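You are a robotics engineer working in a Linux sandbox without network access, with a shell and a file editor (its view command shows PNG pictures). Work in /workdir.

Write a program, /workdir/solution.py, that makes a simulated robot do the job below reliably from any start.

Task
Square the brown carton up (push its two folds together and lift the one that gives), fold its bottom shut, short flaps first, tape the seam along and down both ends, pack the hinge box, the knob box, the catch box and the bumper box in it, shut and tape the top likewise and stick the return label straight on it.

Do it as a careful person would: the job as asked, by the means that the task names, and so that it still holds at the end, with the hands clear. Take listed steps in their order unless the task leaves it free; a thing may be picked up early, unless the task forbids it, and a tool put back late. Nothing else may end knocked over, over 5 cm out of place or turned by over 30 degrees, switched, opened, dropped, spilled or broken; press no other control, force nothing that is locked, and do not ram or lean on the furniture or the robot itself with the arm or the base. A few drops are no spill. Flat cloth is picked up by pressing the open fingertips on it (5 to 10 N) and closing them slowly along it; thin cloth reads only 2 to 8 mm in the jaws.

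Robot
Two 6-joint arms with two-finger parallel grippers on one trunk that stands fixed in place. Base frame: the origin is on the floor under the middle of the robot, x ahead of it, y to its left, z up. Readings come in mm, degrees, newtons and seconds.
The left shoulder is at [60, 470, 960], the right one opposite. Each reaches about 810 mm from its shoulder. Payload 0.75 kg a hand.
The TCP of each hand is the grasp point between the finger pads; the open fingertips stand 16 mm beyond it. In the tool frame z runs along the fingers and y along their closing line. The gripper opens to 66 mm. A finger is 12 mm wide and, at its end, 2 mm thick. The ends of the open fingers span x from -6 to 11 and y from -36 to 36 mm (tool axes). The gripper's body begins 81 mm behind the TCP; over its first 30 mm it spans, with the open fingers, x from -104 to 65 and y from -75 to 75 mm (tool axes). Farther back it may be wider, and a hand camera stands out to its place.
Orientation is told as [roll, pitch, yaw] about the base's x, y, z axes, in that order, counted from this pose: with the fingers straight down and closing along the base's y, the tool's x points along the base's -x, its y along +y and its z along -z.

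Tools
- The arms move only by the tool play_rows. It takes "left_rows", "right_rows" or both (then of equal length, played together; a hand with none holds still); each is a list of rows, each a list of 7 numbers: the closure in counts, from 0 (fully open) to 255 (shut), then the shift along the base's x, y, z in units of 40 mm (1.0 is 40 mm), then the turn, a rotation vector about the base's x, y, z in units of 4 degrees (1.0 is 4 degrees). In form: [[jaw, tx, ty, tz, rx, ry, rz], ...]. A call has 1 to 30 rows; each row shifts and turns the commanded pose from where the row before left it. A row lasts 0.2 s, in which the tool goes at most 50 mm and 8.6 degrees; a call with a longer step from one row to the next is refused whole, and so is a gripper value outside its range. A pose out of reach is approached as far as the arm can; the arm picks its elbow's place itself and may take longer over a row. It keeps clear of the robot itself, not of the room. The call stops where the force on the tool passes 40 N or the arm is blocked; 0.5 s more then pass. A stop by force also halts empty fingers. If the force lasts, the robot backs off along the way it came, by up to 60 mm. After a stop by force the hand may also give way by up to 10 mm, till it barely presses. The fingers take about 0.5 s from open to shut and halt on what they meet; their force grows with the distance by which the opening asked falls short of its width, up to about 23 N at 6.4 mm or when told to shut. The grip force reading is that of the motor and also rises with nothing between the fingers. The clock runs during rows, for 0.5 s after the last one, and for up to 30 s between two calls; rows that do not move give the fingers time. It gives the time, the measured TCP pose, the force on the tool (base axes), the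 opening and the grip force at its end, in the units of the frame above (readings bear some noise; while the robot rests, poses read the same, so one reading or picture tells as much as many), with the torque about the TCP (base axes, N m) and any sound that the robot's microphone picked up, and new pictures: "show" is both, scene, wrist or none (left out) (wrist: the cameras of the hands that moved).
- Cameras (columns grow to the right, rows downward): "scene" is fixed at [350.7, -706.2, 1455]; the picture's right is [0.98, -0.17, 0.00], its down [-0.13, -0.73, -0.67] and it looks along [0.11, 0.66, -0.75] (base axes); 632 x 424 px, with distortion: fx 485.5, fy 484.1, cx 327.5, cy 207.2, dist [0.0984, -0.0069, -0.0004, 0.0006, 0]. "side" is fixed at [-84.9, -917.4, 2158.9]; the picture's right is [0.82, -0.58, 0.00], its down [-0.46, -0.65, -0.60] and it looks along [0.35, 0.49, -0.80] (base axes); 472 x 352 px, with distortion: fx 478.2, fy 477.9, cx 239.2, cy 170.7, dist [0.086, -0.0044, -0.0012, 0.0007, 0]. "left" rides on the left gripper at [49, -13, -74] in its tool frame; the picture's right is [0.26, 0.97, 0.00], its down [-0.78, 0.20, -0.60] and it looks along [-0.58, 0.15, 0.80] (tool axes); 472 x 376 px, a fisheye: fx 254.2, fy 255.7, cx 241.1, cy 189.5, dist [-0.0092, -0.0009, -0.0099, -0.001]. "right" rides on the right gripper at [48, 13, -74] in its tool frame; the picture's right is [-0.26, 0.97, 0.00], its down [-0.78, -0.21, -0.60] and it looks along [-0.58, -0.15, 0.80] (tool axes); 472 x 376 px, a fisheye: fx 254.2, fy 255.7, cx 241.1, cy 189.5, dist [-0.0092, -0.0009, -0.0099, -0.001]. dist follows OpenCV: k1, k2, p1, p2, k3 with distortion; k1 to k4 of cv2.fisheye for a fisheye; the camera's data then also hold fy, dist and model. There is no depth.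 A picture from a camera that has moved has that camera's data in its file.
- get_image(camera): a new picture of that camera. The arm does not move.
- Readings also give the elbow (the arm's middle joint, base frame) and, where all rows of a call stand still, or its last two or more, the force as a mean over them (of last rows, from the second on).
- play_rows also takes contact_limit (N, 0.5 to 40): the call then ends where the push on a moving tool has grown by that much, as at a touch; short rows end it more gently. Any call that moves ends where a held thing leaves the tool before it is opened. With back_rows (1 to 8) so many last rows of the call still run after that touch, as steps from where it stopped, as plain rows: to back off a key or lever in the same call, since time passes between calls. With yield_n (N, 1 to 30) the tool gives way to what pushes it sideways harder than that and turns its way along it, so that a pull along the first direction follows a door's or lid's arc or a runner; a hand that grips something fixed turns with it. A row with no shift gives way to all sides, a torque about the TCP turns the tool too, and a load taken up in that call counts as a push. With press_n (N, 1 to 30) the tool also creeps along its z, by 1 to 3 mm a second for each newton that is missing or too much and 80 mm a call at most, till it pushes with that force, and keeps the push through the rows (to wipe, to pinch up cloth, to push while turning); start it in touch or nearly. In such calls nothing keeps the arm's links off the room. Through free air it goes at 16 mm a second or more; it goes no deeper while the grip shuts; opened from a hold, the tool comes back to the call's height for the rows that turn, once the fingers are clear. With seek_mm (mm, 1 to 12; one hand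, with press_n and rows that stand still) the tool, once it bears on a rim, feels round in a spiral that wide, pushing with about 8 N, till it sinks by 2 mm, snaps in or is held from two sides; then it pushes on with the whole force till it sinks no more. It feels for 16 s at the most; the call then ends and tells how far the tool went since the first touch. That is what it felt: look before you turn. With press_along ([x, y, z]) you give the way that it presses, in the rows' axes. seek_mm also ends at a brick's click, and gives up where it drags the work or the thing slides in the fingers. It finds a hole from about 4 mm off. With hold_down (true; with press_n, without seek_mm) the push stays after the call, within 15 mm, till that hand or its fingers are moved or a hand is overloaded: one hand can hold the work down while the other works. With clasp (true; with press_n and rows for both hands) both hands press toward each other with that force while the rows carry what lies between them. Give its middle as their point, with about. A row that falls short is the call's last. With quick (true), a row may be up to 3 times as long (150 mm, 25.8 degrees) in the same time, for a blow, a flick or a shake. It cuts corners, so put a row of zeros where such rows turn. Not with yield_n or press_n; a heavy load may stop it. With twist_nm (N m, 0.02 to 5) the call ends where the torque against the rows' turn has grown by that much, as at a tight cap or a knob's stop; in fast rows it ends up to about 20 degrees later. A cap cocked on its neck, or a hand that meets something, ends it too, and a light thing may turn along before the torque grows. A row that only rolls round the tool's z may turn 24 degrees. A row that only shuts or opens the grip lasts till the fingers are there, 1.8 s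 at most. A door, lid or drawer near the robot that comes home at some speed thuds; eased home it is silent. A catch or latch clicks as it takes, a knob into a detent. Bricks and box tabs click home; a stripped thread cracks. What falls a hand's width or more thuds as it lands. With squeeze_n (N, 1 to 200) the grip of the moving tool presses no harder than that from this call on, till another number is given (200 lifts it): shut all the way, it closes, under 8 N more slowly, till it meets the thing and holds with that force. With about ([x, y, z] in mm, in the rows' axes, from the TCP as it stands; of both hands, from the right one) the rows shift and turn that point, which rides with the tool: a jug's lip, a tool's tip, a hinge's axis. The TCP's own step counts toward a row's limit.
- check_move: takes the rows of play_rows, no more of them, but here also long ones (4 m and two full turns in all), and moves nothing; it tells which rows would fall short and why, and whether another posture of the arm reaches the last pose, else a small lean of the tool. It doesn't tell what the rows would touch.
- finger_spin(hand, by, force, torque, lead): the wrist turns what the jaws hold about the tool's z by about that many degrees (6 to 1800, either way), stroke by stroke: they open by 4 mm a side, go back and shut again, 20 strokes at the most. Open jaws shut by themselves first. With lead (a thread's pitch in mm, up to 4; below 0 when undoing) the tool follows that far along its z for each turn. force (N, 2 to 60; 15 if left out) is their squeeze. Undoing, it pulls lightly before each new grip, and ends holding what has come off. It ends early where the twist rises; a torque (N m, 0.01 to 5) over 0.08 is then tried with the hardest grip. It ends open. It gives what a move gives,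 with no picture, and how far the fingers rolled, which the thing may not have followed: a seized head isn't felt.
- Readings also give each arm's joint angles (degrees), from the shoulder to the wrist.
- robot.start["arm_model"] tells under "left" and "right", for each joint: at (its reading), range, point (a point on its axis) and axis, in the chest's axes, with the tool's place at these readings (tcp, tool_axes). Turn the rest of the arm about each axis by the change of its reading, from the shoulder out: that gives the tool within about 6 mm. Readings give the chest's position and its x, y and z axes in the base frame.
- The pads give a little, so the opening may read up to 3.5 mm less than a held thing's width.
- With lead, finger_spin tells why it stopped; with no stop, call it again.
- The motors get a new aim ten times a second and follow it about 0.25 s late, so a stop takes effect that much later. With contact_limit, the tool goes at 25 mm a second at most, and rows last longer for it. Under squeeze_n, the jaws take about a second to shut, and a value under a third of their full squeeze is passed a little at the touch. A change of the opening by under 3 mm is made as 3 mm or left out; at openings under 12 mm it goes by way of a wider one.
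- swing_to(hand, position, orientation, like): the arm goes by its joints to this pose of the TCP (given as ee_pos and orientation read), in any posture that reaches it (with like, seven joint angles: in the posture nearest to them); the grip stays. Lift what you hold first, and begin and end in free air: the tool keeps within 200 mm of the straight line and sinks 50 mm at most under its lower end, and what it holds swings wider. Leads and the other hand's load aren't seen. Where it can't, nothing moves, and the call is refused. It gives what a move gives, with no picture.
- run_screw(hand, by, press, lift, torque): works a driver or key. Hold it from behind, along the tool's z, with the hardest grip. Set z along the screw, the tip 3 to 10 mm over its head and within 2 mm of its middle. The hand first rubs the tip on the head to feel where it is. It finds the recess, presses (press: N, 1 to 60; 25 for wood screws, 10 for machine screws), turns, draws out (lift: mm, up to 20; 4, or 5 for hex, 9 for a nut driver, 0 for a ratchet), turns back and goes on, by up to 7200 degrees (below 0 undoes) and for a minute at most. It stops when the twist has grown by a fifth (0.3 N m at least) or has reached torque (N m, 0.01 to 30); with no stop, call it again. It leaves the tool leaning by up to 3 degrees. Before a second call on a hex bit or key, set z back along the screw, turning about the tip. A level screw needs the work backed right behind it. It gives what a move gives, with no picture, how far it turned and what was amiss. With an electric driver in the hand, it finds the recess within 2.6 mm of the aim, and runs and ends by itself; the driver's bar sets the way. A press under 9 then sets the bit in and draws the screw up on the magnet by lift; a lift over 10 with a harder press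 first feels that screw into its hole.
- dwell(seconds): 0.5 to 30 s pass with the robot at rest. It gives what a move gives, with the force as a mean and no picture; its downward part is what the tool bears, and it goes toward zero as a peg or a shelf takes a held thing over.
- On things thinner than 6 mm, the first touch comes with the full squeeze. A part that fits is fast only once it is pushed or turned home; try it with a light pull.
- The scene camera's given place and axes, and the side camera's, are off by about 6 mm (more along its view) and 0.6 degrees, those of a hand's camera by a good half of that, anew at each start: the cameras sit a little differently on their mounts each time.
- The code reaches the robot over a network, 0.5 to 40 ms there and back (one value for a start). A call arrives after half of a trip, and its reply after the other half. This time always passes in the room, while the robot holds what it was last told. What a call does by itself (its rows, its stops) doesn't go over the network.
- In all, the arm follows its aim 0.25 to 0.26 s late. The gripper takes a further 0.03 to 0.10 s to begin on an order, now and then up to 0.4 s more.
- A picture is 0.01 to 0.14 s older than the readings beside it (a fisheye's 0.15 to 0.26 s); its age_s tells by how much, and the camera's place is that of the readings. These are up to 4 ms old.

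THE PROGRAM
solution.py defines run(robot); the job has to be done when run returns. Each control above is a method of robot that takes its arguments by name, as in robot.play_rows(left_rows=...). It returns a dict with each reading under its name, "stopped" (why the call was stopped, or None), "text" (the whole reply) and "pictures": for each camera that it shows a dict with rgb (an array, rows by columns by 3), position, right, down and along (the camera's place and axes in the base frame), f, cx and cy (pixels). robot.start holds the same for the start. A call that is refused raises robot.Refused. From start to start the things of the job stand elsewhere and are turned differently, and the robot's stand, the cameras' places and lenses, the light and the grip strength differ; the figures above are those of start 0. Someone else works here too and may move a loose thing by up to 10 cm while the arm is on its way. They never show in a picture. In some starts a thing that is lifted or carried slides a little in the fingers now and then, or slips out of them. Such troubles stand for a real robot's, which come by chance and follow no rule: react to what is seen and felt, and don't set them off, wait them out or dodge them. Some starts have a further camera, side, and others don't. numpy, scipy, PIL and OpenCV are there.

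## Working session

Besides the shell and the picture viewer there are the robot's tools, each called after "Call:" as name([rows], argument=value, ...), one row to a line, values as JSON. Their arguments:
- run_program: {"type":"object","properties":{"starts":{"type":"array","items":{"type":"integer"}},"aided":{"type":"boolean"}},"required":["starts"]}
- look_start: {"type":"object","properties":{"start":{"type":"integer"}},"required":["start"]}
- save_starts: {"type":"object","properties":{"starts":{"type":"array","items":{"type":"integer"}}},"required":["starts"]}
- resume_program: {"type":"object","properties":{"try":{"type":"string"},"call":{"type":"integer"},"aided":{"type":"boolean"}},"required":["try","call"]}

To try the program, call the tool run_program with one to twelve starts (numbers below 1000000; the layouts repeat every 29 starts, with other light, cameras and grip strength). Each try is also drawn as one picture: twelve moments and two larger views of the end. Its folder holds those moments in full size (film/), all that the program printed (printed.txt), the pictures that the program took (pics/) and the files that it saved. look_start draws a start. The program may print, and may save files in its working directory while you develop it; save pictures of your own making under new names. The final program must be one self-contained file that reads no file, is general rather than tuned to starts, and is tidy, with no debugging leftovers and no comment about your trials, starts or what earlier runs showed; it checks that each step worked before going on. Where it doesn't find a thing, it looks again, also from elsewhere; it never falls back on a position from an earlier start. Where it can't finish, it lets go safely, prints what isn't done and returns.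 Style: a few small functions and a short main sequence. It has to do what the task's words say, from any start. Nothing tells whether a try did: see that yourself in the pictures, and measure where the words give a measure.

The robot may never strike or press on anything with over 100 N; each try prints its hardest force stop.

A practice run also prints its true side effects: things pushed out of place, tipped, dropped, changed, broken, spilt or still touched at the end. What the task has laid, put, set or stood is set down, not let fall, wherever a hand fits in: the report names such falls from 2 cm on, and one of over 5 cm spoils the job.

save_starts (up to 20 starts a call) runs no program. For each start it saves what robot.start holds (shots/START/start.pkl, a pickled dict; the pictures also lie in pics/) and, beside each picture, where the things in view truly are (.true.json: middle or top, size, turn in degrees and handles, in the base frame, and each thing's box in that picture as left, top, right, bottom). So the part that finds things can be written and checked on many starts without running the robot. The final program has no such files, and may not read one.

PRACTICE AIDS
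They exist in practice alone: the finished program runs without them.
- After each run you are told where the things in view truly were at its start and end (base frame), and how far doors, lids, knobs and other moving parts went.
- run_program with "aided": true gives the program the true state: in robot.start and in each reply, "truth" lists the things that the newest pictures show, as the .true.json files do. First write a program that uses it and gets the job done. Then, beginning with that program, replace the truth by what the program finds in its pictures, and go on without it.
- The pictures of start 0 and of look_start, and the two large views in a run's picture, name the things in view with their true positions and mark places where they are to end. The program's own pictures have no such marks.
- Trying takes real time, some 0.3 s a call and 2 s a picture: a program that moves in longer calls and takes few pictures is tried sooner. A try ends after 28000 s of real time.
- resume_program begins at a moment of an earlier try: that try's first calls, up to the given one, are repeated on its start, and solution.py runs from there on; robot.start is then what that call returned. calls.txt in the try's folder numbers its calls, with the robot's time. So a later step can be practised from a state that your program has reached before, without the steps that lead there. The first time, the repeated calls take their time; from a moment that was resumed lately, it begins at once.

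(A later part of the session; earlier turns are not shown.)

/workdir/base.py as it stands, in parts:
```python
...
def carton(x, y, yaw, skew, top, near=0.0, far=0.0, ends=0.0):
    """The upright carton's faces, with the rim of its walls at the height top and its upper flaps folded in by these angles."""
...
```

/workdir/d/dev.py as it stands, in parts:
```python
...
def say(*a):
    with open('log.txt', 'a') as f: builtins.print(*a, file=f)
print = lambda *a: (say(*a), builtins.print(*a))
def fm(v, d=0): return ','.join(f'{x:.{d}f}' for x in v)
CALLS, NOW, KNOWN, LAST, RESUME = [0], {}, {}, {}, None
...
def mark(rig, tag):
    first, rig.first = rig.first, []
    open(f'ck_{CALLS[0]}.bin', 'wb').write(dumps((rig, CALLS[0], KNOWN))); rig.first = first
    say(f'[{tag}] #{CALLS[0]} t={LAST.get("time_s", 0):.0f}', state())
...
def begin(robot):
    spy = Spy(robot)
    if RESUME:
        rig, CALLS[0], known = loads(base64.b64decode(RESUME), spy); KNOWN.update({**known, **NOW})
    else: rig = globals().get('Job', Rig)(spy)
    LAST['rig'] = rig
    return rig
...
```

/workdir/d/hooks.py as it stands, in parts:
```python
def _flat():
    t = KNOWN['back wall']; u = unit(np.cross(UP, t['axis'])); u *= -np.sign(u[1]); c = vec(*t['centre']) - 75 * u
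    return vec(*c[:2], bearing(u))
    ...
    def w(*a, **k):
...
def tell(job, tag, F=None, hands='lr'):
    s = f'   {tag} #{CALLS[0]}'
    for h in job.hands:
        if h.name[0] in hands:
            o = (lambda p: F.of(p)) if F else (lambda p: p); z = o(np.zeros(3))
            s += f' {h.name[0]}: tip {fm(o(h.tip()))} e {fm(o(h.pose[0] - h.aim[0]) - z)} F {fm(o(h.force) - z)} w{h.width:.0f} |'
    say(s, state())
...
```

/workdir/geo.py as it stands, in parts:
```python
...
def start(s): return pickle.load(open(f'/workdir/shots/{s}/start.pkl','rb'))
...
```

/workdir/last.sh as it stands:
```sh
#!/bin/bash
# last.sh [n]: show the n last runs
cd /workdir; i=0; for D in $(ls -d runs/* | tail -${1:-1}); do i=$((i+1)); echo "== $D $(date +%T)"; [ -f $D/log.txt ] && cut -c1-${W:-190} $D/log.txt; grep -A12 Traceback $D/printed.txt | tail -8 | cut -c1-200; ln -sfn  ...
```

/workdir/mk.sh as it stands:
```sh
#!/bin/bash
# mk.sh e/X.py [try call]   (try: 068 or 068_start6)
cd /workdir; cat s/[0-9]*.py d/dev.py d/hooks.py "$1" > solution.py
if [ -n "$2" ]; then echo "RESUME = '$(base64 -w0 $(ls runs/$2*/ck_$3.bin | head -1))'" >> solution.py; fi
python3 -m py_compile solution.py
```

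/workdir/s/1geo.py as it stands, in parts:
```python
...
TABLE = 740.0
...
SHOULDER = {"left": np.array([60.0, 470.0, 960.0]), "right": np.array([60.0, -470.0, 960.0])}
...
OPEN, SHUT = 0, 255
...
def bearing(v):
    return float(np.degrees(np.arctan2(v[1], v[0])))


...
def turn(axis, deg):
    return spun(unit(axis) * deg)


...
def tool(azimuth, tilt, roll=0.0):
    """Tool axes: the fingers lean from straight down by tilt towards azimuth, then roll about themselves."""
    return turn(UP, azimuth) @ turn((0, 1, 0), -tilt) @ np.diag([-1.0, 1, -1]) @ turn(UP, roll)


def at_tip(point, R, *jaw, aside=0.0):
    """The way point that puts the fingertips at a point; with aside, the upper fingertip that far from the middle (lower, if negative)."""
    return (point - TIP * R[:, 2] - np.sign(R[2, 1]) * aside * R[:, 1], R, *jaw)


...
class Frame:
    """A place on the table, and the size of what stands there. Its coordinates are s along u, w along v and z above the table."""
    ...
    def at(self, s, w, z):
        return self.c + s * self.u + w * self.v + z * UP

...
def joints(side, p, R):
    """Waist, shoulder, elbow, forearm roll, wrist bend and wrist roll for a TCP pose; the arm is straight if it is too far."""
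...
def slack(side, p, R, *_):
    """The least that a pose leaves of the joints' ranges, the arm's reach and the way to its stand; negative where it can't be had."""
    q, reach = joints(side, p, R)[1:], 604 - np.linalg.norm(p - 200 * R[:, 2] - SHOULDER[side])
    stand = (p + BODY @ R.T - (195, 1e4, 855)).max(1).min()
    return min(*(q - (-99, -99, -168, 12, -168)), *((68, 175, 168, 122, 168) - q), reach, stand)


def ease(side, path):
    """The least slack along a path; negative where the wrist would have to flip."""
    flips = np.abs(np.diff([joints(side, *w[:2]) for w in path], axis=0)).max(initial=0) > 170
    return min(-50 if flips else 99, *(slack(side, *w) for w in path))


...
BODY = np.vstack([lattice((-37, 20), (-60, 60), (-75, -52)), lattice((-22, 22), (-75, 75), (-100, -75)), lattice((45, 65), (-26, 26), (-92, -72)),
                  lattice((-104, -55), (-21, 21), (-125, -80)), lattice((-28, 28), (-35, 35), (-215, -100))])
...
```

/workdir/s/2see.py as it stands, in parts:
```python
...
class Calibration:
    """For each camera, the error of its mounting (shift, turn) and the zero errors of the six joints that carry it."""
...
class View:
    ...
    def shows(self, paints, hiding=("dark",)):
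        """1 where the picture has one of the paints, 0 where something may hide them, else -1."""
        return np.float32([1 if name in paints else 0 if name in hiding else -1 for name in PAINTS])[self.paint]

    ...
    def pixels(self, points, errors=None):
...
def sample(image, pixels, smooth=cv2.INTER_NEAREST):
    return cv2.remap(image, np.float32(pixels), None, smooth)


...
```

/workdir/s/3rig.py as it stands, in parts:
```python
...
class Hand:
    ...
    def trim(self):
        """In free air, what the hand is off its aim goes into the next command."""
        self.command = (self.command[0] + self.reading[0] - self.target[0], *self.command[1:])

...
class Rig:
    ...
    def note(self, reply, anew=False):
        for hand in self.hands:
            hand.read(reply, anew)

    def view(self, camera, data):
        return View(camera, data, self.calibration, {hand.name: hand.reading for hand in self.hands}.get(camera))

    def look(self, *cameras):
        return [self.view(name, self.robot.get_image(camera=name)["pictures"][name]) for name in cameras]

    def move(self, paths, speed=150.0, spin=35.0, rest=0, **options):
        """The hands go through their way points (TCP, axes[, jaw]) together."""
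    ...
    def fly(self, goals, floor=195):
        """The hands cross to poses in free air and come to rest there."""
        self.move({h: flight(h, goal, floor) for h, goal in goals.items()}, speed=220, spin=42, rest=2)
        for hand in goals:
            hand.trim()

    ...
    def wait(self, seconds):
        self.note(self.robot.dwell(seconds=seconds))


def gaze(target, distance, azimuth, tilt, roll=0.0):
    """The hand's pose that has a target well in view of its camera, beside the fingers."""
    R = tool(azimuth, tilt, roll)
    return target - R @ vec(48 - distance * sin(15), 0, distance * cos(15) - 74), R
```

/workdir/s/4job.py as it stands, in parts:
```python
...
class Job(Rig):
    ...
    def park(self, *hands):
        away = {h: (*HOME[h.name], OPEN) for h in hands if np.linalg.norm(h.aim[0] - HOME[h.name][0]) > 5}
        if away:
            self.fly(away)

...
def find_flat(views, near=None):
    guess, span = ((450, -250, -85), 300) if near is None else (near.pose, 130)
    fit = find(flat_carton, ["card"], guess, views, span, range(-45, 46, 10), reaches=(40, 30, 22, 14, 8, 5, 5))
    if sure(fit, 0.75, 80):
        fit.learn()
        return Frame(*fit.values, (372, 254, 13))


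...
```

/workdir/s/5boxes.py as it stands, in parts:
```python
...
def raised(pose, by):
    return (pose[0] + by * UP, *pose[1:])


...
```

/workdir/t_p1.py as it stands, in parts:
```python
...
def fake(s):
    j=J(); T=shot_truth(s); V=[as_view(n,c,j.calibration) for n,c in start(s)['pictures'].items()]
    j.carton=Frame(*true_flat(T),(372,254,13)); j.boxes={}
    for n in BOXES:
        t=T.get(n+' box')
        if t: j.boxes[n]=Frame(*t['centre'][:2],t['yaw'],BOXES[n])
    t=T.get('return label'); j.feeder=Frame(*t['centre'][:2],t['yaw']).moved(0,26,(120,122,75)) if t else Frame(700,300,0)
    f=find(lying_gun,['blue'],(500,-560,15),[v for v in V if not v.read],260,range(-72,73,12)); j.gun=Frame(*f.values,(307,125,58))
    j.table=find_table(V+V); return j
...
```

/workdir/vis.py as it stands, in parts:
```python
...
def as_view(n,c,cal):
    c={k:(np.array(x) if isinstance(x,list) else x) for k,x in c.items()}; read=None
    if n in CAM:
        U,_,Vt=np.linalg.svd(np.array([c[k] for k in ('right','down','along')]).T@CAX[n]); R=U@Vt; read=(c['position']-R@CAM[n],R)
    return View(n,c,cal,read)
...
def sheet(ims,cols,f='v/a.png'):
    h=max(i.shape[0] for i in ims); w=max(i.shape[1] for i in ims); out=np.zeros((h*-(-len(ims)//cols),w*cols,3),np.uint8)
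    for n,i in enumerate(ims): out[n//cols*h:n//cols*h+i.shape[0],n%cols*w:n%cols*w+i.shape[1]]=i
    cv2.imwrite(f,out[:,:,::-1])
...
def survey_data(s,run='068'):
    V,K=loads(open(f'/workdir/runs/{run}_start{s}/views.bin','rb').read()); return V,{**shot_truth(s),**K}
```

```bash
cd /workdir; cat > t_p4.py <<'E'
from vis import *
def wedge(F,s,tw,tilt,lean): return at_tip(F.at(s,-137,0), tool(F.yaw+90-tw,tilt,90)@turn((0,1,0),-lean),SHUT)
for name,opts in (('old',[(-60,0,43,l) for l in (10,20,30)]),('tw',[(-60,tw,t,l) for tw in (0,15,30) for t in (43,) for l in (0,10,20)]),('s-100',[(-100,tw,t,l) for tw in (0,15,30) for t in (43,) for l in (0,10,20)])):
  print(name)
  for x in (440,470):
   for yaw in (-80,-90,-100,-110):
    row=[]
    for y in (-260,-220,-180,-140,-100,-60):
        F=Frame(x,y,yaw); b=max((min(slack('left',*raised(wedge(F,*o),-8)),(wedge(F,*o)[0]+BODY@wedge(F,*o)[1].T)[:,2].min()-TABLE),o) for o in opts); w=wedge(F,*b[1])
        row.append('%3.0f(%d,%d|q%d)'%(b[0],b[1][1],b[1][3],joints('left',*w[:2])[1]))
    print(x,yaw,*row)
E
python3 t_p4.py; grep -n -A16 "def feel" src/*.py | head -24; grep -n -B2 -A2 press_n exp/e1.py
```

```text
old
440 -80 -41(0,30|q85) -39(0,20|q84) -36(0,10|q83) -36(0,10|q66) -36(0,10|q57) -36(0,10|q51)
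440 -90 -27(0,30|q70) -27(0,30|q61) -27(0,30|q54) -27(0,30|q49) -27(0,30|q45) -27(0,30|q41)
440 -100 -14(0,30|q62) -14(0,30|q55) -14(0,30|q50) -14(0,30|q45) -14(0,30|q42) -14(0,30|q39)
440 -110  -2(0,20|q59)  -2(0,20|q53)  -2(0,20|q48)  -2(0,20|q44)  -2(0,20|q40)  -2(0,20|q37)
470 -80 -27(0,30|q85) -21(0,20|q84) -21(0,10|q83) -21(0,10|q67) -21(0,10|q58) -21(0,10|q52)
470 -90 -11(0,30|q72) -11(0,30|q62) -11(0,30|q55) -11(0,30|q50) -11(0,30|q46) -11(0,30|q42)
470 -100  -2(0,20|q68)   1(0,20|q59)   1(0,20|q53)   1(0,20|q48)   1(0,20|q43)   1(0,20|q40)
470 -110   1(0,20|q61)   6(0,10|q58)   6(0,10|q51)   6(0,10|q46)   6(0,10|q42)   6(0,10|q39)
tw
440 -80 -28(30,20|q75) -28(30,20|q63) -28(30,20|q55) -28(30,20|q50) -28(30,20|q45) -28(30,20|q41)
440 -90 -22(30,20|q64) -22(30,20|q57) -22(30,20|q51) -22(30,20|q46) -22(30,20|q42) -22(30,20|q39)
440 -100 -11(30,20|q60) -11(30,20|q53) -11(30,20|q48) -11(30,20|q44) -11(30,20|q41) -11(30,20|q37)
440 -110   1(30,20|q58)   0(30,20|q52)   0(30,20|q48)   1(30,20|q44)   1(30,20|q41)   1(30,20|q38)
470 -80 -15(30,20|q80)  -9(30,20|q65)  -9(30,20|q57)  -9(30,20|q51)  -9(30,20|q46)  -9(30,20|q42)
470 -90  -0(30,20|q67)  -1(30,20|q59)  -2(15,20|q54)  -2(15,20|q49)   1(30,20|q43)  -2(15,20|q41)
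470 -100   3(30,10|q64)   5(15,10|q59)   5(15,10|q52)   5(15,10|q47)   5(15,10|q43)   5(15,10|q39)
470 -110   5(15,10|q62)   9(15,0|q58)   9(15,0|q51)   9(15,0|q46)   8(15,0|q42)   9(15,0|q38)
s-100
440 -80 -30(30,20|q63) -30(30,20|q55) -30(30,20|q50) -30(30,20|q45) -30(30,20|q41) -30(30,20|q37)
440 -90 -22(30,20|q57) -22(30,20|q51) -22(30,20|q46) -22(30,20|q42) -22(30,20|q39) -22(30,20|q36)
440 -100 -10(30,20|q54)  -6(30,20|q49)  -4(30,20|q45)  -4(30,20|q41)  -4(30,20|q38)  -4(30,20|q35)
440 -110   3(0,10|q57)   3(0,10|q51)   3(0,10|q46)   3(0,10|q42)   6(30,10|q37)   6(30,10|q34)
470 -80 -14(30,20|q64) -14(30,20|q57) -14(30,20|q51) -14(30,20|q46) -14(30,20|q42) -14(30,20|q38)
470 -90  -1(30,20|q59)  -2(15,20|q54)  -2(15,20|q49)   1(30,20|q43)  -2(15,20|q41)  -2(15,20|q37)
470 -100   6(15,10|q60)   6(15,10|q53)   6(15,10|q48)   6(15,10|q43)   6(15,10|q39)   6(15,10|q36)
470 -110   7(15,0|q59)   9(15,0|q52)   9(0,0|q51)   9(0,0|q46)   9(0,0|q41)   9(15,0|q36)
src/dev.py:68:def feel(rig, hand, way, reach, step=4.0):
src/dev.py-69-    slack, push = (hand.aim - hand.p) @ way, hand.force @ way
src/dev.py-70-    for _ in range(int(reach / step)):
src/dev.py-71-        before = hand.p
src/dev.py-72-        rig.go(hand, (hand.aim + step * way, hand.aim_R), speed=40)
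src/dev.py-73-        lag = (hand.aim - hand.p) @ way - slack
src/dev.py-74-        if lag > 6 or push - hand.force @ way > 11 or lag > 3 and (hand.p - before) @ way < 0.4 * step:
src/dev.py-75-            return True
src/dev.py-76-    return False
src/dev.py-77-LAYOUTS = {0: [388, 154, 976, 272, -95, 1054], 1: [323, 142, 1008, 321, -146, 1008], 2: [377, 646, 1033, 438, -373, 983], 3: [340, 96, 1036, 355, -219, 1004], 4: [349, 47, 1035, 424, -276, 1034], 5: [351, 23, 1004, 411, -342, 1037], 6: [428, 282, 981, 325, -137, 1004], 7: [284, 48, 1045, 312, -166, 1069], 8: [329, 128, 1047, 330, -125, 1017], 9: [351, 25, 1005, 323, -312, 1018], 10: [284, 49, 1071, 429, -389, 1007], 11: [328, 131, 1026, 359, -212, 1047], 12: [342, 86, 989, 310, -170, 1070], 13: [280, 68, 1071, 400, -285, 974], 14: [358, 216, 1052, 349, -50, 1027], 15: [402, 298, 1072, 339, -98, 1016], 16: [288, 2, 1060, 354, -352, 987], 17: [311, 168, 1072, 331, -122, 1018], 18: [317, 725, 998, 396, -130, 971], 19: [340, 93, 982, 403, -239, 979], 20: [327, 133, 1024, 379, -173, 1001], 21: [321, 148, 1041, 388, -150, 977], 22: [368, 284, 1007, 284, -53, 1030], 23: [274, 90, 1057, 261, -123, 1077], 24: [313, 163, 1044, 335, -111, 1039], 25: [391, 142, 974, 348, -231, 1052], 26: [282, 65, 1078, 394, -350, 972], 27: [445, 288, 1009, 327, -131, 1021], 28: [284, 45, 1050, 452, -392, 978]}
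src/dev.py-78-def layout(rig):
src/dev.py-79-    p = np.r_[rig.left.p, rig.right.p]
src/dev.py-80-    return min(LAYOUTS, key=lambda k: np.linalg.norm(p - LAYOUTS[k]))
src/dev.py-81-
src/dev.py-82-def hover(rig, hand):
src/dev.py-83-    z = hand.p[2]
src/dev.py-84-    rig.shift(hand, (z - hand.aim[2] - 2) * UP)
30-    rig.shift(R,20*UP,speed=30);log(rig,'up')
31-    for n in (10,15,20,25,30):
32:        if rig.move(right=(R.aim,RR),rest=8,press_n=n,press_along=list(-u),hold_down=True): break
33-        log(rig,f'n{n}')
34-        if truth(rig).get('left wall',{}).get('now',0)>5: break
```

View /workdir/v/a.png

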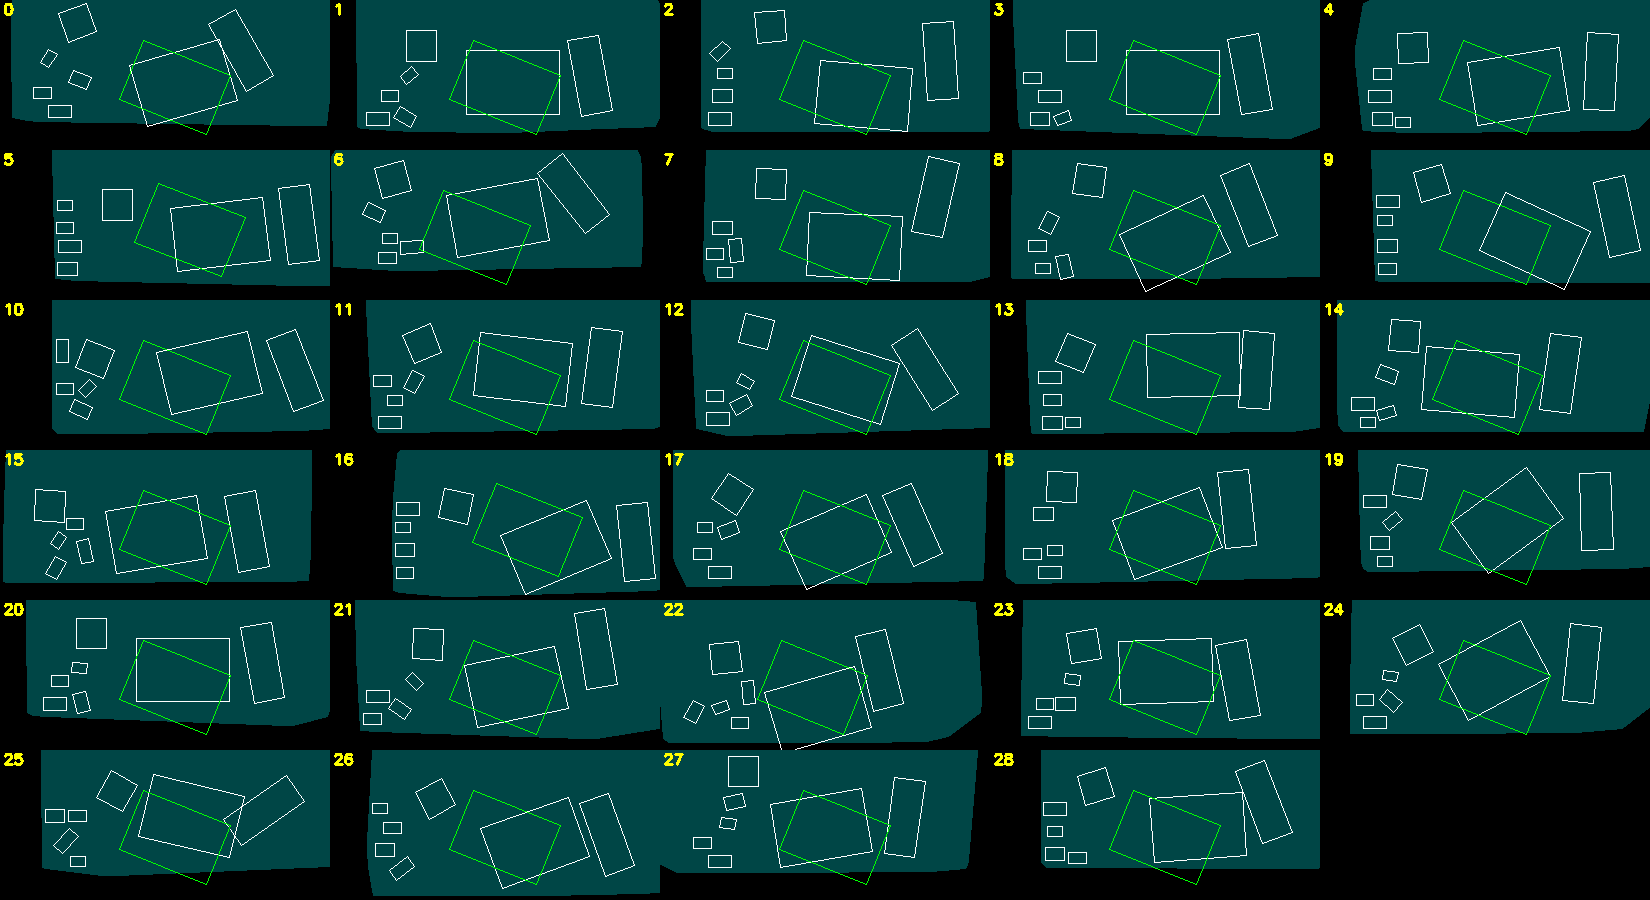

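View /workdir/start0/pics/000_side.png

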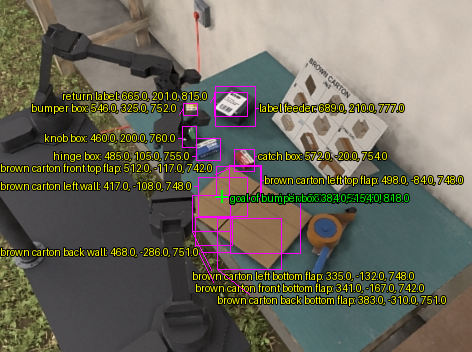

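```bash
cd /workdir; grep -l "^pressed" runs/*/printed.txt | tr '\n' ' '; for f in $(grep -l "^pressed" runs/*/printed.txt | tail -7); do echo == $f; grep -B5 -A7 "^pressed" $f | cut -c1-230; done | head -120
```

```text
(no output)
```

```bash
cd /workdir; grep -rl "pressed" runs --include=*.txt | tr '\n' ' '; for f in $(grep -rl "^pressed" runs --include=log.txt| sort | tail -6); do echo == $f; grep -B5 -A6 "^pressed" $f | cut -c1-200; done | head -100
```

```text
runs/011_start15/log.txt runs/019_start27/log.txt runs/016_start27/log.txt runs/013_start23/log.txt runs/015_start27/log.txt runs/023_start20/log.txt runs/016_start14/log.txt runs/019_start14/log.txt runs/012_start15/log.txt runs/011_start27/log.txt runs/017_start27/log.txt runs/015_start15/log.txt runs/013_start6/log.txt runs/015_start14/log.txt runs/012_start27/log.txt runs/023_start6/log.txt runs/018_start27/log.txt runs/018_start14/log.txt runs/017_start14/log.txt runs/013_start27/log.txt == runs/018_start14/log.txt
[felt] #13 l: tip 316,-10,739 e 1,1,4 F -6,14,15 w0 | r: tip 386,-254,763 e 1,1,4 F -13,-10,23 w66 | lw=2 carton:458,-8,742 y-94 inside:413,-4,818 y-94
[124.0, -141.3, -0.8] [384.7, -61.2, 1.9]
in [124.8, -133.7, 8.1] 8.8
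in [123.6, -125.0, 7.1] 7.8
in [124.7, -115.0, 6.5] 7.2
pressed [126.0, -113.3, 2.9] 3.6
[] #20 l: tip 344,-14,743 e -0,-1,4 F -3,7,9 w0 | lw=2 carton:471,-13,742 y-96 inside:427,-8,818 y-96
R in [374.5, -67.8, 3.6] 1.7
R in [366.5, -68.6, 3.7] 1.8
R in [365.5, -67.1, 2.3] 0.3
[under] #24 l: tip 344,-15,743 e 0,-1,4 F -3,6,8 w0 | r: tip 387,-237,763 e 0,-3,-1 F -6,-7,7 w66 | lw=2 carton:472,-13,742 y-96 inside:427,-9,819 y-96
[w12] #25 l: tip 346,-14,743 e 2,-0,4 F -2,6,8 w0 | r: tip 394,-233,790 e 0,-4,-3 F -1,-3,-5 w66 | lw=12 carton:474,-11,742 y-95 inside:429,-7,819 y-95
== runs/018_start27/log.txt
[felt] #12 l: tip 319,-94,752 e 1,-4,7 F -4,10,9 w0 | r: tip 445,-308,758 e -1,0,5 F -10,-6,16 w65 | lw=2 carton:456,-51,742 y-80 inside:412,-59,818 y-80
[128.7, -142.0, 11.5] [384.9, -63.0, -3.0]
in [125.7, -132.0, 20.6] 9.0
in [126.5, -125.2, 19.1] 7.5
in [127.7, -117.6, 19.1] 7.5
pressed [129.0, -116.3, 14.5] 2.9
[] #19 l: tip 344,-90,755 e -1,-4,5 F -3,9,7 w0 | lw=2 carton:469,-54,742 y-82 inside:424,-60,819 y-82
R in [375.7, -66.3, -0.5] 2.7
R in [367.4, -67.5, -1.3] 2.0
R in [365.8, -65.9, -1.6] 1.7
[under] #23 l: tip 345,-90,754 e -1,-5,5 F -3,6,6 w0 | r: tip 443,-292,760 e 0,-6,1 F 3,-3,1 w66 | lw=2 carton:469,-54,742 y-82 inside:425,-61,819 y-82
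[w12] #24 l: tip 346,-90,754 e 0,-4,5 F -3,5,6 w0 | r: tip 445,-287,789 e -0,-4,-4 F 2,0,-5 w66 | lw=13 carton:470,-53,742 y-81 inside:427,-60,819 y-81
== runs/019_start14/log.txt
[felt] #13 l: tip 321,-15,739 e 1,-3,4 F -1,5,4 w0 | r: tip 387,-256,763 e 2,-1,4 F -17,-13,28 w66 | lw=2 carton:458,-8,742 y-94 inside:413,-4,818 y-94
[127.9, -135.7, -0.7] [386.6, -60.3, 2.2]
in [126.9, -127.6, 6.1] 6.6
in [127.3, -122.2, 5.3] 5.8
in [126.6, -111.5, 5.9] 6.4
pressed [128.4, -110.5, 2.9] 3.4
[] #22 l: tip 346,-17,743 e 2,-3,9 F -3,6,8 w0 | lw=2 carton:475,-13,742 y-97 inside:430,-8,819 y-97
R in [375.2, -68.0, 3.7] 1.6
R in [368.5, -68.7, 3.0] 0.9
R in [365.1, -65.9, 3.0] 0.8
[under] #26 l: tip 347,-17,743 e 2,-4,9 F -2,5,6 w0 | r: tip 389,-235,764 e 2,-4,-1 F -3,-5,2 w66 | lw=2 carton:475,-13,742 y-97 inside:431,-8,819 y-97
[w12] #27 l: tip 349,-16,743 e 5,-3,9 F -0,5,6 w0 | r: tip 396,-232,790 e 2,-4,-3 F -0,-2,-6 w66 | lw=12 carton:478,-10,742 y-96 inside:433,-5,819 y-96
== runs/019_start27/log.txt
[felt] #11 l: tip 323,-93,754 e -0,-3,7 F -4,10,8 w0 | r: tip 447,-309,758 e 1,-0,5 F -9,-4,15 w65 | lw=2 carton:456,-51,742 y-80 inside:412,-59,818 y-80
[128.5, -137.8, 14.4] [386.0, -61.4, -2.7]
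in [125.1, -127.3, 21.1] 6.6
in [125.5, -124.0, 21.4] 6.9
in [128.3, -115.0, 22.9] 8.4
pressed [130.6, -111.5, 24.3] 9.6
[] #17 l: tip 349,-90,764 e 0,-5,11 F -6,10,10 w0 | lw=2 carton:470,-55,742 y-82 inside:425,-62,818 y-82
R in [374.4, -67.5, -0.7] 2.3
R in [367.6, -67.4, -1.2] 1.8
R in [365.7, -66.6, -1.4] 1.5
[under] #21 l: tip 349,-91,764 e 1,-6,11 F -4,9,9 w0 | r: tip 444,-293,760 e 2,-6,-0 F 4,-2,-4 w66 | lw=2 carton:470,-55,742 y-82 inside:426,-62,818 y-82
[w12] #22 l: tip 349,-91,765 e -0,-6,11 F -3,3,10 w0 | r: tip 450,-291,790 e 2,-7,-2 F 0,-3,-6 w66 | fbf=-3 lbf=3 lw=2 carton:455,-53,808 y-79 t30 inside:379,-67,852 y-79
== runs/023_start20/log.txt
[-73.  68.  48.  52.  41.  -9.]
[128.1, -137.4, 3.6] [385.8, -62.1, 5.6]
in [125.5, -127.3, 12.2] 8.5
in [126.7, -121.4, 10.3] 6.6
in [126.9, -115.2, 10.1] 6.4
pressed [129.1, -113.2, 6.7] 2.9
[] #17 l: tip 387,-154,747 e 0,-4,6 F -2,4,5 w0 | lw=2 inside:465,-136,819 y-92
[25] #21 l: tip 388,-154,747 e 2,-4,6 F -1,1,5 w0 | r: tip 451,-353,819 e 1,-5,-4 F 0,-1,-6 w66 | lw=21 inside:467,-135,820 y-91
[135] #22 l: tip 391,-153,747 e 4,-3,6 F -0,0,4 w0 | r: tip 456,-122,864 e -1,-3,0 F -6,-5,4 w66 | Kbf=-3 fbf=-2 lw=134 inside:470,-128,820 y-89
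[held] #23 l: tip 391,-153,747 e 4,-3,6 F -1,3,5 w0 | r: tip 457,-121,863 e 0,-2,-0 F -4,-3,2 w66 | Kbf=-4 fbf=-2 lw=135 inside:470,-127,820 y-89
[off] #24 l: tip 391,-153,747 e 4,-3,6 F -0,1,6 w0 | r: tip 453,-304,934 e 2,-2,-2 F 5,1,-2 w66 | lw=92 inside:469,-128,819 y-89
[free] #25 l: tip 362,-151,850 e 1,-1,-1 F 3,-12,-3 w0 | r: tip 452,-304,934 e 1,-2,-3 F 5,1,-2 w66 | lw=92 inside:469,-127,819 y-90
== runs/023_start6/log.txt
[-74.  65.  54.  56.  47. -21.]
[125.4, -136.2, 3.9] [386.2, -59.1, -5.8]
in [124.1, -127.8, 14.0] 10.0
in [125.1, -121.6, 11.0] 7.0
in [125.2, -113.5, 10.5] 6.5
pressed [126.4, -112.5, 7.0] 3.0
[] #29 l: tip 386,-114,747 e 1,-1,6 F -3,8,7 w0 | lw=2 carton:504,-79,742 y-81 inside:460,-86,818 y-81
[25] #33 l: tip 387,-114,747 e 1,-2,6 F -4,7,6 w0 | r: tip 486,-304,819 e 3,-7,-4 F 3,-1,-5 w66 | lw=27 carton:504,-78,742 y-81 inside:460,-85,819 y-81
[135] #34 l: tip 389,-114,747 e 3,-1,6 F -2,6,5 w0 | r: tip 452,-72,867 e 3,-1,3 F -5,-5,5 w66 | Kbf=-4 lw=134 rbf=4 carton:506,-75,742 y-80 inside:462,-83,819 y-80
[held] #35 l: tip 389,-114,747 e 4,-2,6 F -2,4,5 w0 | r: tip 452,-71,866 e 4,-0,3 F -3,-3,4 w66 | Kbf=-4 fbf=-2 lw=135 rbf=4 carton:506,-75,742 y-80 t1 inside:463,-83,820 y-80
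[off] #36 l: tip 389,-114,747 e 4,-2,6 F -1,2,5 w0 | r: tip 479,-251,934 e 3,-0,-2 F 6,1,-2 w66 | lw=91 carton:506,-75,742 y-80 inside:462,-83,819 y-80
[free] #37 l: tip 361,-117,850 e -0,-1,-0 F 0,-0,-4 w0 | r: tip 478,-251,934 e 2,-0,-2 F 5,2,-2 w66 | lw=91 carton:506,-75,742 y-80 inside:462,-83,819 y-80
```

```bash
cd /workdir; cat > e/a4.py <<'E'
def run(robot):
    job = begin(robot); job.park(job.left); L, R = job.hands
    def see():
        job.fly({R: gaze(job.carton.c, 360, bearing(job.carton.c - SHOULDER['right']), 10)}); job.carton = find_flat(job.look('right', 'scene'), job.carton); say('   true', fm(_flat()))
    def resync(): job.note(LAST, True)
    P = dict(press_n=2, press_along=[0, 0, -1])
    F = job.carton; say(fm(_flat())); G = Frame(440, -260, F.yaw)
    W = lambda F, h, s, z, t: at_tip(F.at(s, 0, z), tool(bearing(F.at(s, 0, z) - SHOULDER[h.name]), t), SHUT)
    job.fly({R: W(F, R, 0, 40, 10)}, 110); job.move({R: W(F, R, 0, 16, 10)}, rest=1); tell(job, 'over', F, 'r')
    job.move({R: R.aim}, rest=5, **P); tell(job, 'pressed t=%.1f' % LAST['time_s'], F, 'r'); say(LAST['text'][:300])
    job.wait(1); tell(job, 'after', F, 'r')
    job.move({R: W(G, R, 0, 16, 10)}, speed=70, rest=2, **P); tell(job, 'dragged t=%.1f' % LAST['time_s'], G, 'r')
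    job.move({R: W(G, R, 0, 50, 10)}, rest=2); tell(job, 'up', G, 'r'); R.trim()
    see(); F = job.carton; G = Frame(450, -240, -110)
    mix = lambda k: Frame(*(F.pose + k * (G.pose - F.pose)))
    both = lambda F, z: {L: W(F, L, -130, z, 35), R: W(F, R, 130, z, 10)}
    say([ease(h.name, [both(F, 5)[h], both(G, 5)[h]]) for h in job.hands])
    job.fly(both(F, 40), 110); job.move(both(F, 14), rest=1); tell(job, 'over', F)
    job.move({h: [both(mix(k), 14)[h] for k in (0, .33, .66, 1)] for h in job.hands}, speed=50, rest=2, **P); tell(job, 'dragged t=%.1f' % LAST['time_s'], G)
    job.move(both(G, 50), rest=2); tell(job, 'up', G); L.trim(); R.trim(); job.park(L); see()
    mark(job, 'end')
E
./mk.sh e/a4.py 069_start16 74
```

```text
(no output)
```

Call:
resume_program(try="069_start16", call=74, aided=true)

```text
start 16: the program crashed; ended at 183 s after 11 calls; force stops 0; side effects: none; picture: runs/074_start16/film.png
truly, at the start (base frame, mm): brown carton middle [363.0, -314.0, 742.0], turned -68.0 degrees; hinge box middle [572.0, -130.0, 755.0], turned 54.0 degrees; brown carton inside top [322.0, -331.0, 818.0], turned -68.0 degrees; knob box middle [420.0, -51.0, 760.0], turned 133.0 degrees; catch box middle [406.0, 128.0, 754.0], turned -17.0 degrees; bumper box middle [292.0, -99.0, 752.0], turned 52.0 degrees; return label middle [530.0, 22.0, 815.0], turned -102.0 degrees; brown carton left wall middle [350.0, -282.0, 748.0], turned to 2.0 degrees (shut 90.0, open 0.0); brown carton left bottom flap middle [271.0, -314.0, 748.0], turned to 0.0 degrees (shut 90.0, open 0.0); brown carton front bottom flap middle [281.0, -348.0, 742.0], turned to 0.0 degrees (shut 90.0, open 0.0); brown carton back wall middle [420.0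, -453.0, 751.0], turned to 178.0 degrees (shut 90.0, open 0.0); brown carton left top flap middle [428.0, -249.0, 748.0], turned to 0.0 degrees (shut 90.0, open 0.0); brown carton front top flap middle [445.0, -280.0, 742.0], turned to 0.0 degrees (shut 90.0, open 0.0); brown carton back bottom flap middle [338.0, -487.0, 751.0], turned to 0.0 degrees (shut 90.0, open 0.0); brown carton back top flap middle [503.0, -419.0, 751.0], turned to 0.0 degrees (shut 90.0, open 0.0); brown carton right wall middle [434.0, -486.0, 744.0], turned to 2.0 degrees (shut 90.0, open 0.0)
truly, at the end (base frame, mm): brown carton middle [386.0, -259.0, 742.0], turned -66.0 degrees; hinge box middle [557.0, 192.0, 755.0], turned 90.0 degrees; brown carton inside top [345.0, -277.0, 818.0], turned -66.0 degrees; knob box middle [377.0, 191.0, 760.0], turned 90.0 degrees; catch box middle [287.0, 197.0, 754.0], turned 89.0 degrees; bumper box middle [468.0, 209.0, 752.0], turned -90.0 degrees; return label middle [530.0, 22.0, 815.0], turned -102.0 degrees; brown carton right wall middle [461.0, -429.0, 744.0], turned to 2.0 degrees (shut 90.0, open 0.0); brown carton back wall middle [447.0, -396.0, 751.0], turned to 178.0 degrees (shut 90.0, open 0.0); brown carton right top flap middle [539.0, -394.0, 744.0], turned to -0.0 degrees (shut 90.0, open 0.0); brown carton right bottom flap middle [383.0, -462.0, 744.0], turned to -0.0 degrees (shut 90.0, open 0.0); brown carton back top flap middle [528.0, -360.0, 751.0], turned to 0.0 degrees (shut 90.0, open 0.0); brown carton back bottom flap middle [365.0, -432.0, 751.0], turned to 0.0 degrees (shut 90.0, open 0.0); brown carton left wall middle [372.0, -227.0, 748.0], turned to 2.0 degrees (shut 90.0, open 0.0); brown carton left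 top flap middle [450.0, -193.0, 748.0], turned to 0.0 degrees (shut 90.0, open 0.0); brown carton left bottom flap middle [294.0, -261.0, 748.0], turned to 0.0 degrees (shut 90.0, open 0.0)
truly, parts that move: brown carton left wall turns from 90 (shut) to 0 (open) degrees: 2 at the start, 2 to 2 on the way, 2 at the end; brown carton left bottom flap turns from 90 (shut) to 0 (open) degrees: 0 at the start, 0 to 0 on the way, 0 at the end; brown carton front bottom flap turns from 90 (shut) to 0 (open) degrees: 0 at the start, 0 to 0 on the way, 0 at the end; brown carton back wall turns from 90 (shut) to 0 (open) degrees: 178 at the start, 178 to 178 on the way, 178 at the end; brown carton left top flap turns from 90 (shut) to 0 (open) degrees: 0 at the start, 0 to 0 on the way, 0 at the end; brown carton front top flap turns from 90 (shut) to 0 (open) degrees: 0 at the start, 0 to 0.1 on the way, 0.1 at the end; brown carton back bottom flap turns from 90 (shut) to 0 (open) degrees: 0 at the start, 0 to 0 on the way, 0 at the end; brown carton back top flap turns from 90 (shut) to 0 (open) degrees: 0 at the start, 0 to 0 on the way, 0 at the end
Traceback (most recent call last):
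  File "solution.py", line 942, in run
    job.fly(both(F, 40), 110); job.move(both(F, 14), rest=1); tell(job, 'over', F)
    ~~~~~~~^^^^^^^^^^^^^^^^^^
  File "solution.py", line 518, in fly
    self.move({h: flight(h, goal, floor) for h, goal in goals.items()}, speed=220, spin=42, rest=2)
    ~~~~~~~~~^^^^^^^^^^^^^^^^^^^^^^^^^^^^^^^^^^^^^^^^^^^^^^^^^^^^^^^^^^^^^^^^^^^^^^^^^^^^^^^^^^^^^^
  File "solution.py", line 514, in move
    raise Failed(f"a move was stopped: {stop}")
<run_path>.Failed: a move was stopped: out of reach
```

```bash
cd /workdir; ./last.sh
```

```text
== runs/074_start16 23:15:09
391,-384,-68
   over #77 r: tip -1,0,16 e -1,0,0 F -1,1,2 w0 |  lw=2 carton:363,-314,742 y-68 inside:322,-331,818 y-68
   pressed t=168.0 #78 r: tip -1,0,12 e -0,0,-4 F -0,-1,8 w0 |  lw=2 carton:363,-314,742 y-68 inside:322,-331,818 y-68
time_s: 168.0
left_ee_pos: [332.8, 290.6, 1024.2]
left_orientation: [-2.7, -15.1, -35.7]
left_contact_force: [3.1, -1.9, 1.5]
left_mean force: [3.25, -1.87, 1.29]
left_ft_torque: [0.05, 0.07, 0.02]
left_gripper_width: 66.0
left_grasp_force: 0.0
left_joint angles: [31.0, -15.2, 0.0, 114.4, 4.3, 66.0,
   after #79 r: tip -1,0,12 e -0,0,-4 F -1,-1,11 w0 |  lw=2 carton:363,-314,742 y-68 inside:322,-331,818 y-68
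   dragged t=172.5 #80 r: tip 2,2,11 e 2,2,-5 F 2,-7,5 w0 |  lw=2 carton:387,-259,742 y-66 inside:346,-277,818 y-66
   up #81 r: tip -1,2,43 e -1,2,-7 F -0,0,-4 w0 |  lw=2 carton:386,-259,742 y-66 inside:345,-277,818 y-66
  #84_1 flat  424,-324,-66 err 7,3,1 0.95/531 
   true 417,-327,-67
[np.float64(-17.152591748987902), np.float64(9.09243719904276)]
  #85 run:17 {'left hand out of reach, approached as far as the arm can': 'row 26 (row 26: joint 2 at its end (1 is at the shoulder); short by 11.0 mm and 0.0 degrees)'}
  REACH ['run:17'] [64.7, 67.7, 0.0, 17.6, 3.4, 56.3, -2.4] [2.9, 18.5, 0.0, 111.9, 1.1, 40.9, -1.9]
  File "solution.py", line 942, in run
    job.fly(both(F, 40), 110); job.move(both(F, 14), rest=1); tell(job, 'over', F)
    ~~~~~~~^^^^^^^^^^^^^^^^^^
  File "solution.py", line 518, in fly
    self.move({h: flight(h, goal, floor) for h, goal in goals.items()}, speed=220, spin=42, rest=2)
    ~~~~~~~~~^^^^^^^^^^^^^^^^^^^^^^^^^^^^^^^^^^^^^^^^^^^^^^^^^^^^^^^^^^^^^^^^^^^^^^^^^^^^^^^^^^^^^^
  File "solution.py", line 514, in move
    raise Failed(f"a move was stopped: {stop}")
```

```bash
cd /workdir; cat > e/a4.py <<'E'
def run(robot):
    job = begin(robot); job.park(job.left); L, R = job.hands
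    def see():
        job.fly({R: gaze(job.carton.c, 360, bearing(job.carton.c - SHOULDER['right']), 10)}); job.carton = find_flat(job.look('right', 'scene'), job.carton); say('   true', fm(_flat()))
    P = dict(press_n=6, press_along=[0, 0, -1])
    F = job.carton; say(fm(_flat())); G = Frame(440, -260, F.yaw)
    W = lambda F, h, s, z, t: at_tip(F.at(s, 0, z), tool(bearing(F.at(s, 0, z) - SHOULDER[h.name]), t), SHUT)
    job.fly({R: W(F, R, 0, 40, 10)}, 110); job.move({R: W(F, R, 0, 13, 10)}, rest=1); tell(job, 'over', F, 'r')
    job.move({R: W(G, R, 0, 13, 10)}, speed=70, rest=2, **P); tell(job, 'dragged t=%.1f' % LAST['time_s'], G, 'r')
    job.move({R: W(G, R, 0, 50, 10)}, rest=2); tell(job, 'up', G, 'r'); R.trim()
    see(); F = job.carton; G = Frame(450, -240, -110)
    mix = lambda k: Frame(*(F.pose + k * (G.pose - F.pose)))
    both = lambda F, z: {L: W(F, L, -150, z, 42), R: W(F, R, 150, z, 10)}
    say([ease(h.name, [both(F, 5)[h], both(G, 5)[h]]) for h in job.hands])
    job.fly(both(F, 40), 110); job.move(both(F, 11), rest=1); tell(job, 'over', F)
    job.move({h: [both(mix(k), 11)[h] for k in (0, .33, .66, 1)] for h in job.hands}, speed=50, rest=2, **P); tell(job, 'dragged t=%.1f' % LAST['time_s'], G)
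    job.move(both(G, 50), rest=2); tell(job, 'up', G); L.trim(); R.trim(); job.park(L); see()
    mark(job, 'end')
E
./mk.sh e/a4.py 069_start16 74
```

```text
(no output)
```

Call:
resume_program(try="069_start16", call=74, aided=true)

```text
start 16: the program crashed; ended at 183 s after 11 calls; force stops 1, the hardest at 40 N; side effects: return carton back is still touched; return label feed is still touched; picture: runs/075_start16/film.png
truly, at the start (base frame, mm): brown carton middle [363.0, -314.0, 742.0], turned -68.0 degrees; hinge box middle [572.0, -130.0, 755.0], turned 54.0 degrees; brown carton inside top [322.0, -331.0, 818.0], turned -68.0 degrees; knob box middle [420.0, -51.0, 760.0], turned 133.0 degrees; catch box middle [406.0, 128.0, 754.0], turned -17.0 degrees; bumper box middle [292.0, -99.0, 752.0], turned 52.0 degrees; return label middle [530.0, 22.0, 815.0], turned -102.0 degrees; brown carton left wall middle [350.0, -282.0, 748.0], turned to 2.0 degrees (shut 90.0, open 0.0); brown carton left bottom flap middle [271.0, -314.0, 748.0], turned to 0.0 degrees (shut 90.0, open 0.0); brown carton front bottom flap middle [281.0, -348.0, 742.0], turned to 0.0 degrees (shut 90.0, open 0.0); brown carton back wall middle [420.0, -453.0, 751.0], turned to 178.0 degrees (shut 90.0, open 0.0); brown carton left top flap middle [428.0, -249.0, 748.0], turned to 0.0 degrees (shut 90.0, open 0.0); brown carton front top flap middle [445.0, -280.0, 742.0], turned to 0.0 degrees (shut 90.0, open 0.0); brown carton back bottom flap middle [338.0, -487.0, 751.0], turned to 0.0 degrees (shut 90.0, open 0.0); brown carton back top flap middle [503.0, -419.0, 751.0], turned to 0.0 degrees (shut 90.0, open 0.0); brown carton right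 wall middle [434.0, -486.0, 744.0], turned to 2.0 degrees (shut 90.0, open 0.0)
truly, at the end (base frame, mm): brown carton middle [461.0, -182.0, 744.0], turned -103.0 degrees; hinge box middle [557.0, 192.0, 755.0], turned 90.0 degrees; brown carton inside top [418.0, -173.0, 821.0], turned -103.0 degrees; knob box middle [377.0, 191.0, 760.0], turned 90.0 degrees; catch box middle [287.0, 197.0, 754.0], turned 89.0 degrees; bumper box middle [468.0, 209.0, 752.0], turned -90.0 degrees; return label middle [535.0, 17.0, 815.0], turned -98.0 degrees; brown carton left wall middle [469.0, -148.0, 751.0], turned to 2.0 degrees (shut 90.0, open 0.0); brown carton right wall middle [419.0, -362.0, 743.0], turned to 2.0 degrees (shut 90.0, open 0.0); brown carton back wall middle [427.0, -328.0, 750.0], turned to 178.0 degrees (shut 90.0, open 0.0); brown carton left bottom flap middle [387.0, -128.0, 751.0], turned to 0.0 degrees (shut 90.0, open 0.0); brown carton right bottom flap middle [337.0, -343.0, 743.0], turned to 0.1 degrees (shut 90.0, open 0.0); brown carton right top flap middle [502.0, -381.0, 743.0], turned to 0.1 degrees (shut 90.0, open 0.0); brown carton left top flap middle [552.0, -167.0, 751.0], turned to 0.0 degrees (shut 90.0, open 0.0); brown carton back bottom flap middle [341.0, -308.0, 750.0], turned to 0.0 degrees (shut 90.0, open 0.0); brown carton front bottom flap middle [375.0, -161.0, 744.0], turned to 0.1 degrees (shut 90.0, open 0.0)
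truly, parts that move: brown carton left wall turns from 90 (shut) to 0 (open) degrees: 2 at the start, 2 to 2 on the way, 2 at the end; brown carton left bottom flap turns from 90 (shut) to 0 (open) degrees: 0 at the start, 0 to 0 on the way, 0 at the end; brown carton front bottom flap turns from 90 (shut) to 0 (open) degrees: 0 at the start, 0 to 0.1 on the way, 0.1 at the end; brown carton back wall turns from 90 (shut) to 0 (open) degrees: 178 at the start, 178 to 178 on the way, 178 at the end; brown carton left top flap turns from 90 (shut) to 0 (open) degrees: 0 at the start, 0 to 0 on the way, 0 at the end; brown carton front top flap turns from 90 (shut) to 0 (open) degrees: 0 at the start, 0 to 0.1 on the way, 0.1 at the end; brown carton back bottom flap turns from 90 (shut) to 0 (open) degrees: 0 at the start, 0 to 0 on the way, 0 at the end; brown carton back top flap turns from 90 (shut) to 0 (open) degrees: 0 at the start, 0 to 0 on the way, 0 at the end
Traceback (most recent call last):
  File "solution.py", line 940, in run
    job.move({h: [both(mix(k), 11)[h] for k in (0, .33, .66, 1)] for h in job.hands}, speed=50, rest=2, **P); tell(job, 'dragged t=%.1f' % LAST['time_s'], G)
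    ~~~~~~~~^^^^^^^^^^^^^^^^^^^^^^^^^^^^^^^^^^^^^^^^^^^^^^^^^^^^^^^^^^^^^^^^^^^^^^^^^^^^^^^^^^^^^^^^^^^^^^^^
  File "solution.py", line 514, in move
    raise Failed(f"a move was stopped: {stop}")
<run_path>.Failed: a move was stopped: stopped in row 17 (left hand): the force on the tool passed its limit at 40 N (the readings are from after the stop); the commanded pose is now the measured one
```

```bash
cd /workdir; ./last.sh
```

```text
== runs/075_start16 23:17:37
391,-384,-68
   over #77 r: tip 1,-0,14 e 1,-0,1 F 1,1,1 w0 |  lw=2 carton:363,-314,742 y-68 inside:322,-331,818 y-68
   dragged t=169.2 #78 r: tip 7,3,11 e 7,3,-2 F 2,-7,10 w0 |  lw=2 carton:406,-203,742 y-63 inside:366,-223,818 y-63
   up #79 r: tip 1,1,44 e 1,1,-6 F -1,1,-4 w0 |  lw=2 carton:406,-203,742 y-63 inside:366,-223,818 y-63
  #82_1 flat  446,-266,-63 err 7,4,0 0.96/511 
   true 439,-270,-63
[np.float64(1.125555802612979), np.float64(7.722693909500094)]
   over #84 l: tip -148,0,14 e 2,-0,3 F -8,-1,3 w0 | r: tip 151,-0,11 e 1,-0,0 F -0,-0,4 w0 |  lw=2 carton:406,-204,742 y-63 inside:366,-224,819 y-63
  #85 STOP ['run:15'] stopped in row 17 (left hand): the force on the tool passed its limit at 40 N (the readings are from after the stop); the commande
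  File "solution.py", line 940, in run
    job.move({h: [both(mix(k), 11)[h] for k in (0, .33, .66, 1)] for h in job.hands}, speed=50, rest=2, **P); tell(job, 'dragged t=%.1f' % LAST['time_s'], G)
    ~~~~~~~~^^^^^^^^^^^^^^^^^^^^^^^^^^^^^^^^^^^^^^^^^^^^^^^^^^^^^^^^^^^^^^^^^^^^^^^^^^^^^^^^^^^^^^^^^^^^^^^^
  File "solution.py", line 514, in move
    raise Failed(f"a move was stopped: {stop}")
<run_path>.Failed: a move was stopped: stopped in row 17 (left hand): the force on the tool passed its limit at 40 N (the readings are from after the stop); the commanded pose is now the measured one
```

```bash
cd /workdir; cat > t_p5.py <<'E'
from vis import *
ims=[]
grid = np.dstack([*np.mgrid[150:900:5, -900:600:5], np.full((150, 300), TABLE)])
for s in range(29):
    cal=Calibration(); V=[as_view(n,c,cal) for n,c in start(s)['pictures'].items()]
    if s in (2,5,8,12,16,25): V=survey_data(s)[0]
    seen = sum(sample(view.shows(["table"]), view.pixels(grid)) > 0 for view in V)
    a=np.uint8(np.clip(seen,0,3)*80)[::-1,::-1]; a=np.dstack([a]*3).copy(); a[(900-640)//5]=(255,0,0); a[(900-700)//5]=(255,255,0); a[:,(600-0)//5]=(0,0,255)
    cv2.putText(a,str(s),(3,14),0,.5,(255,255,0),2); ims.append(a)
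sheet(ims,5)
E
python3 t_p5.py
```

```text
(no output)
```

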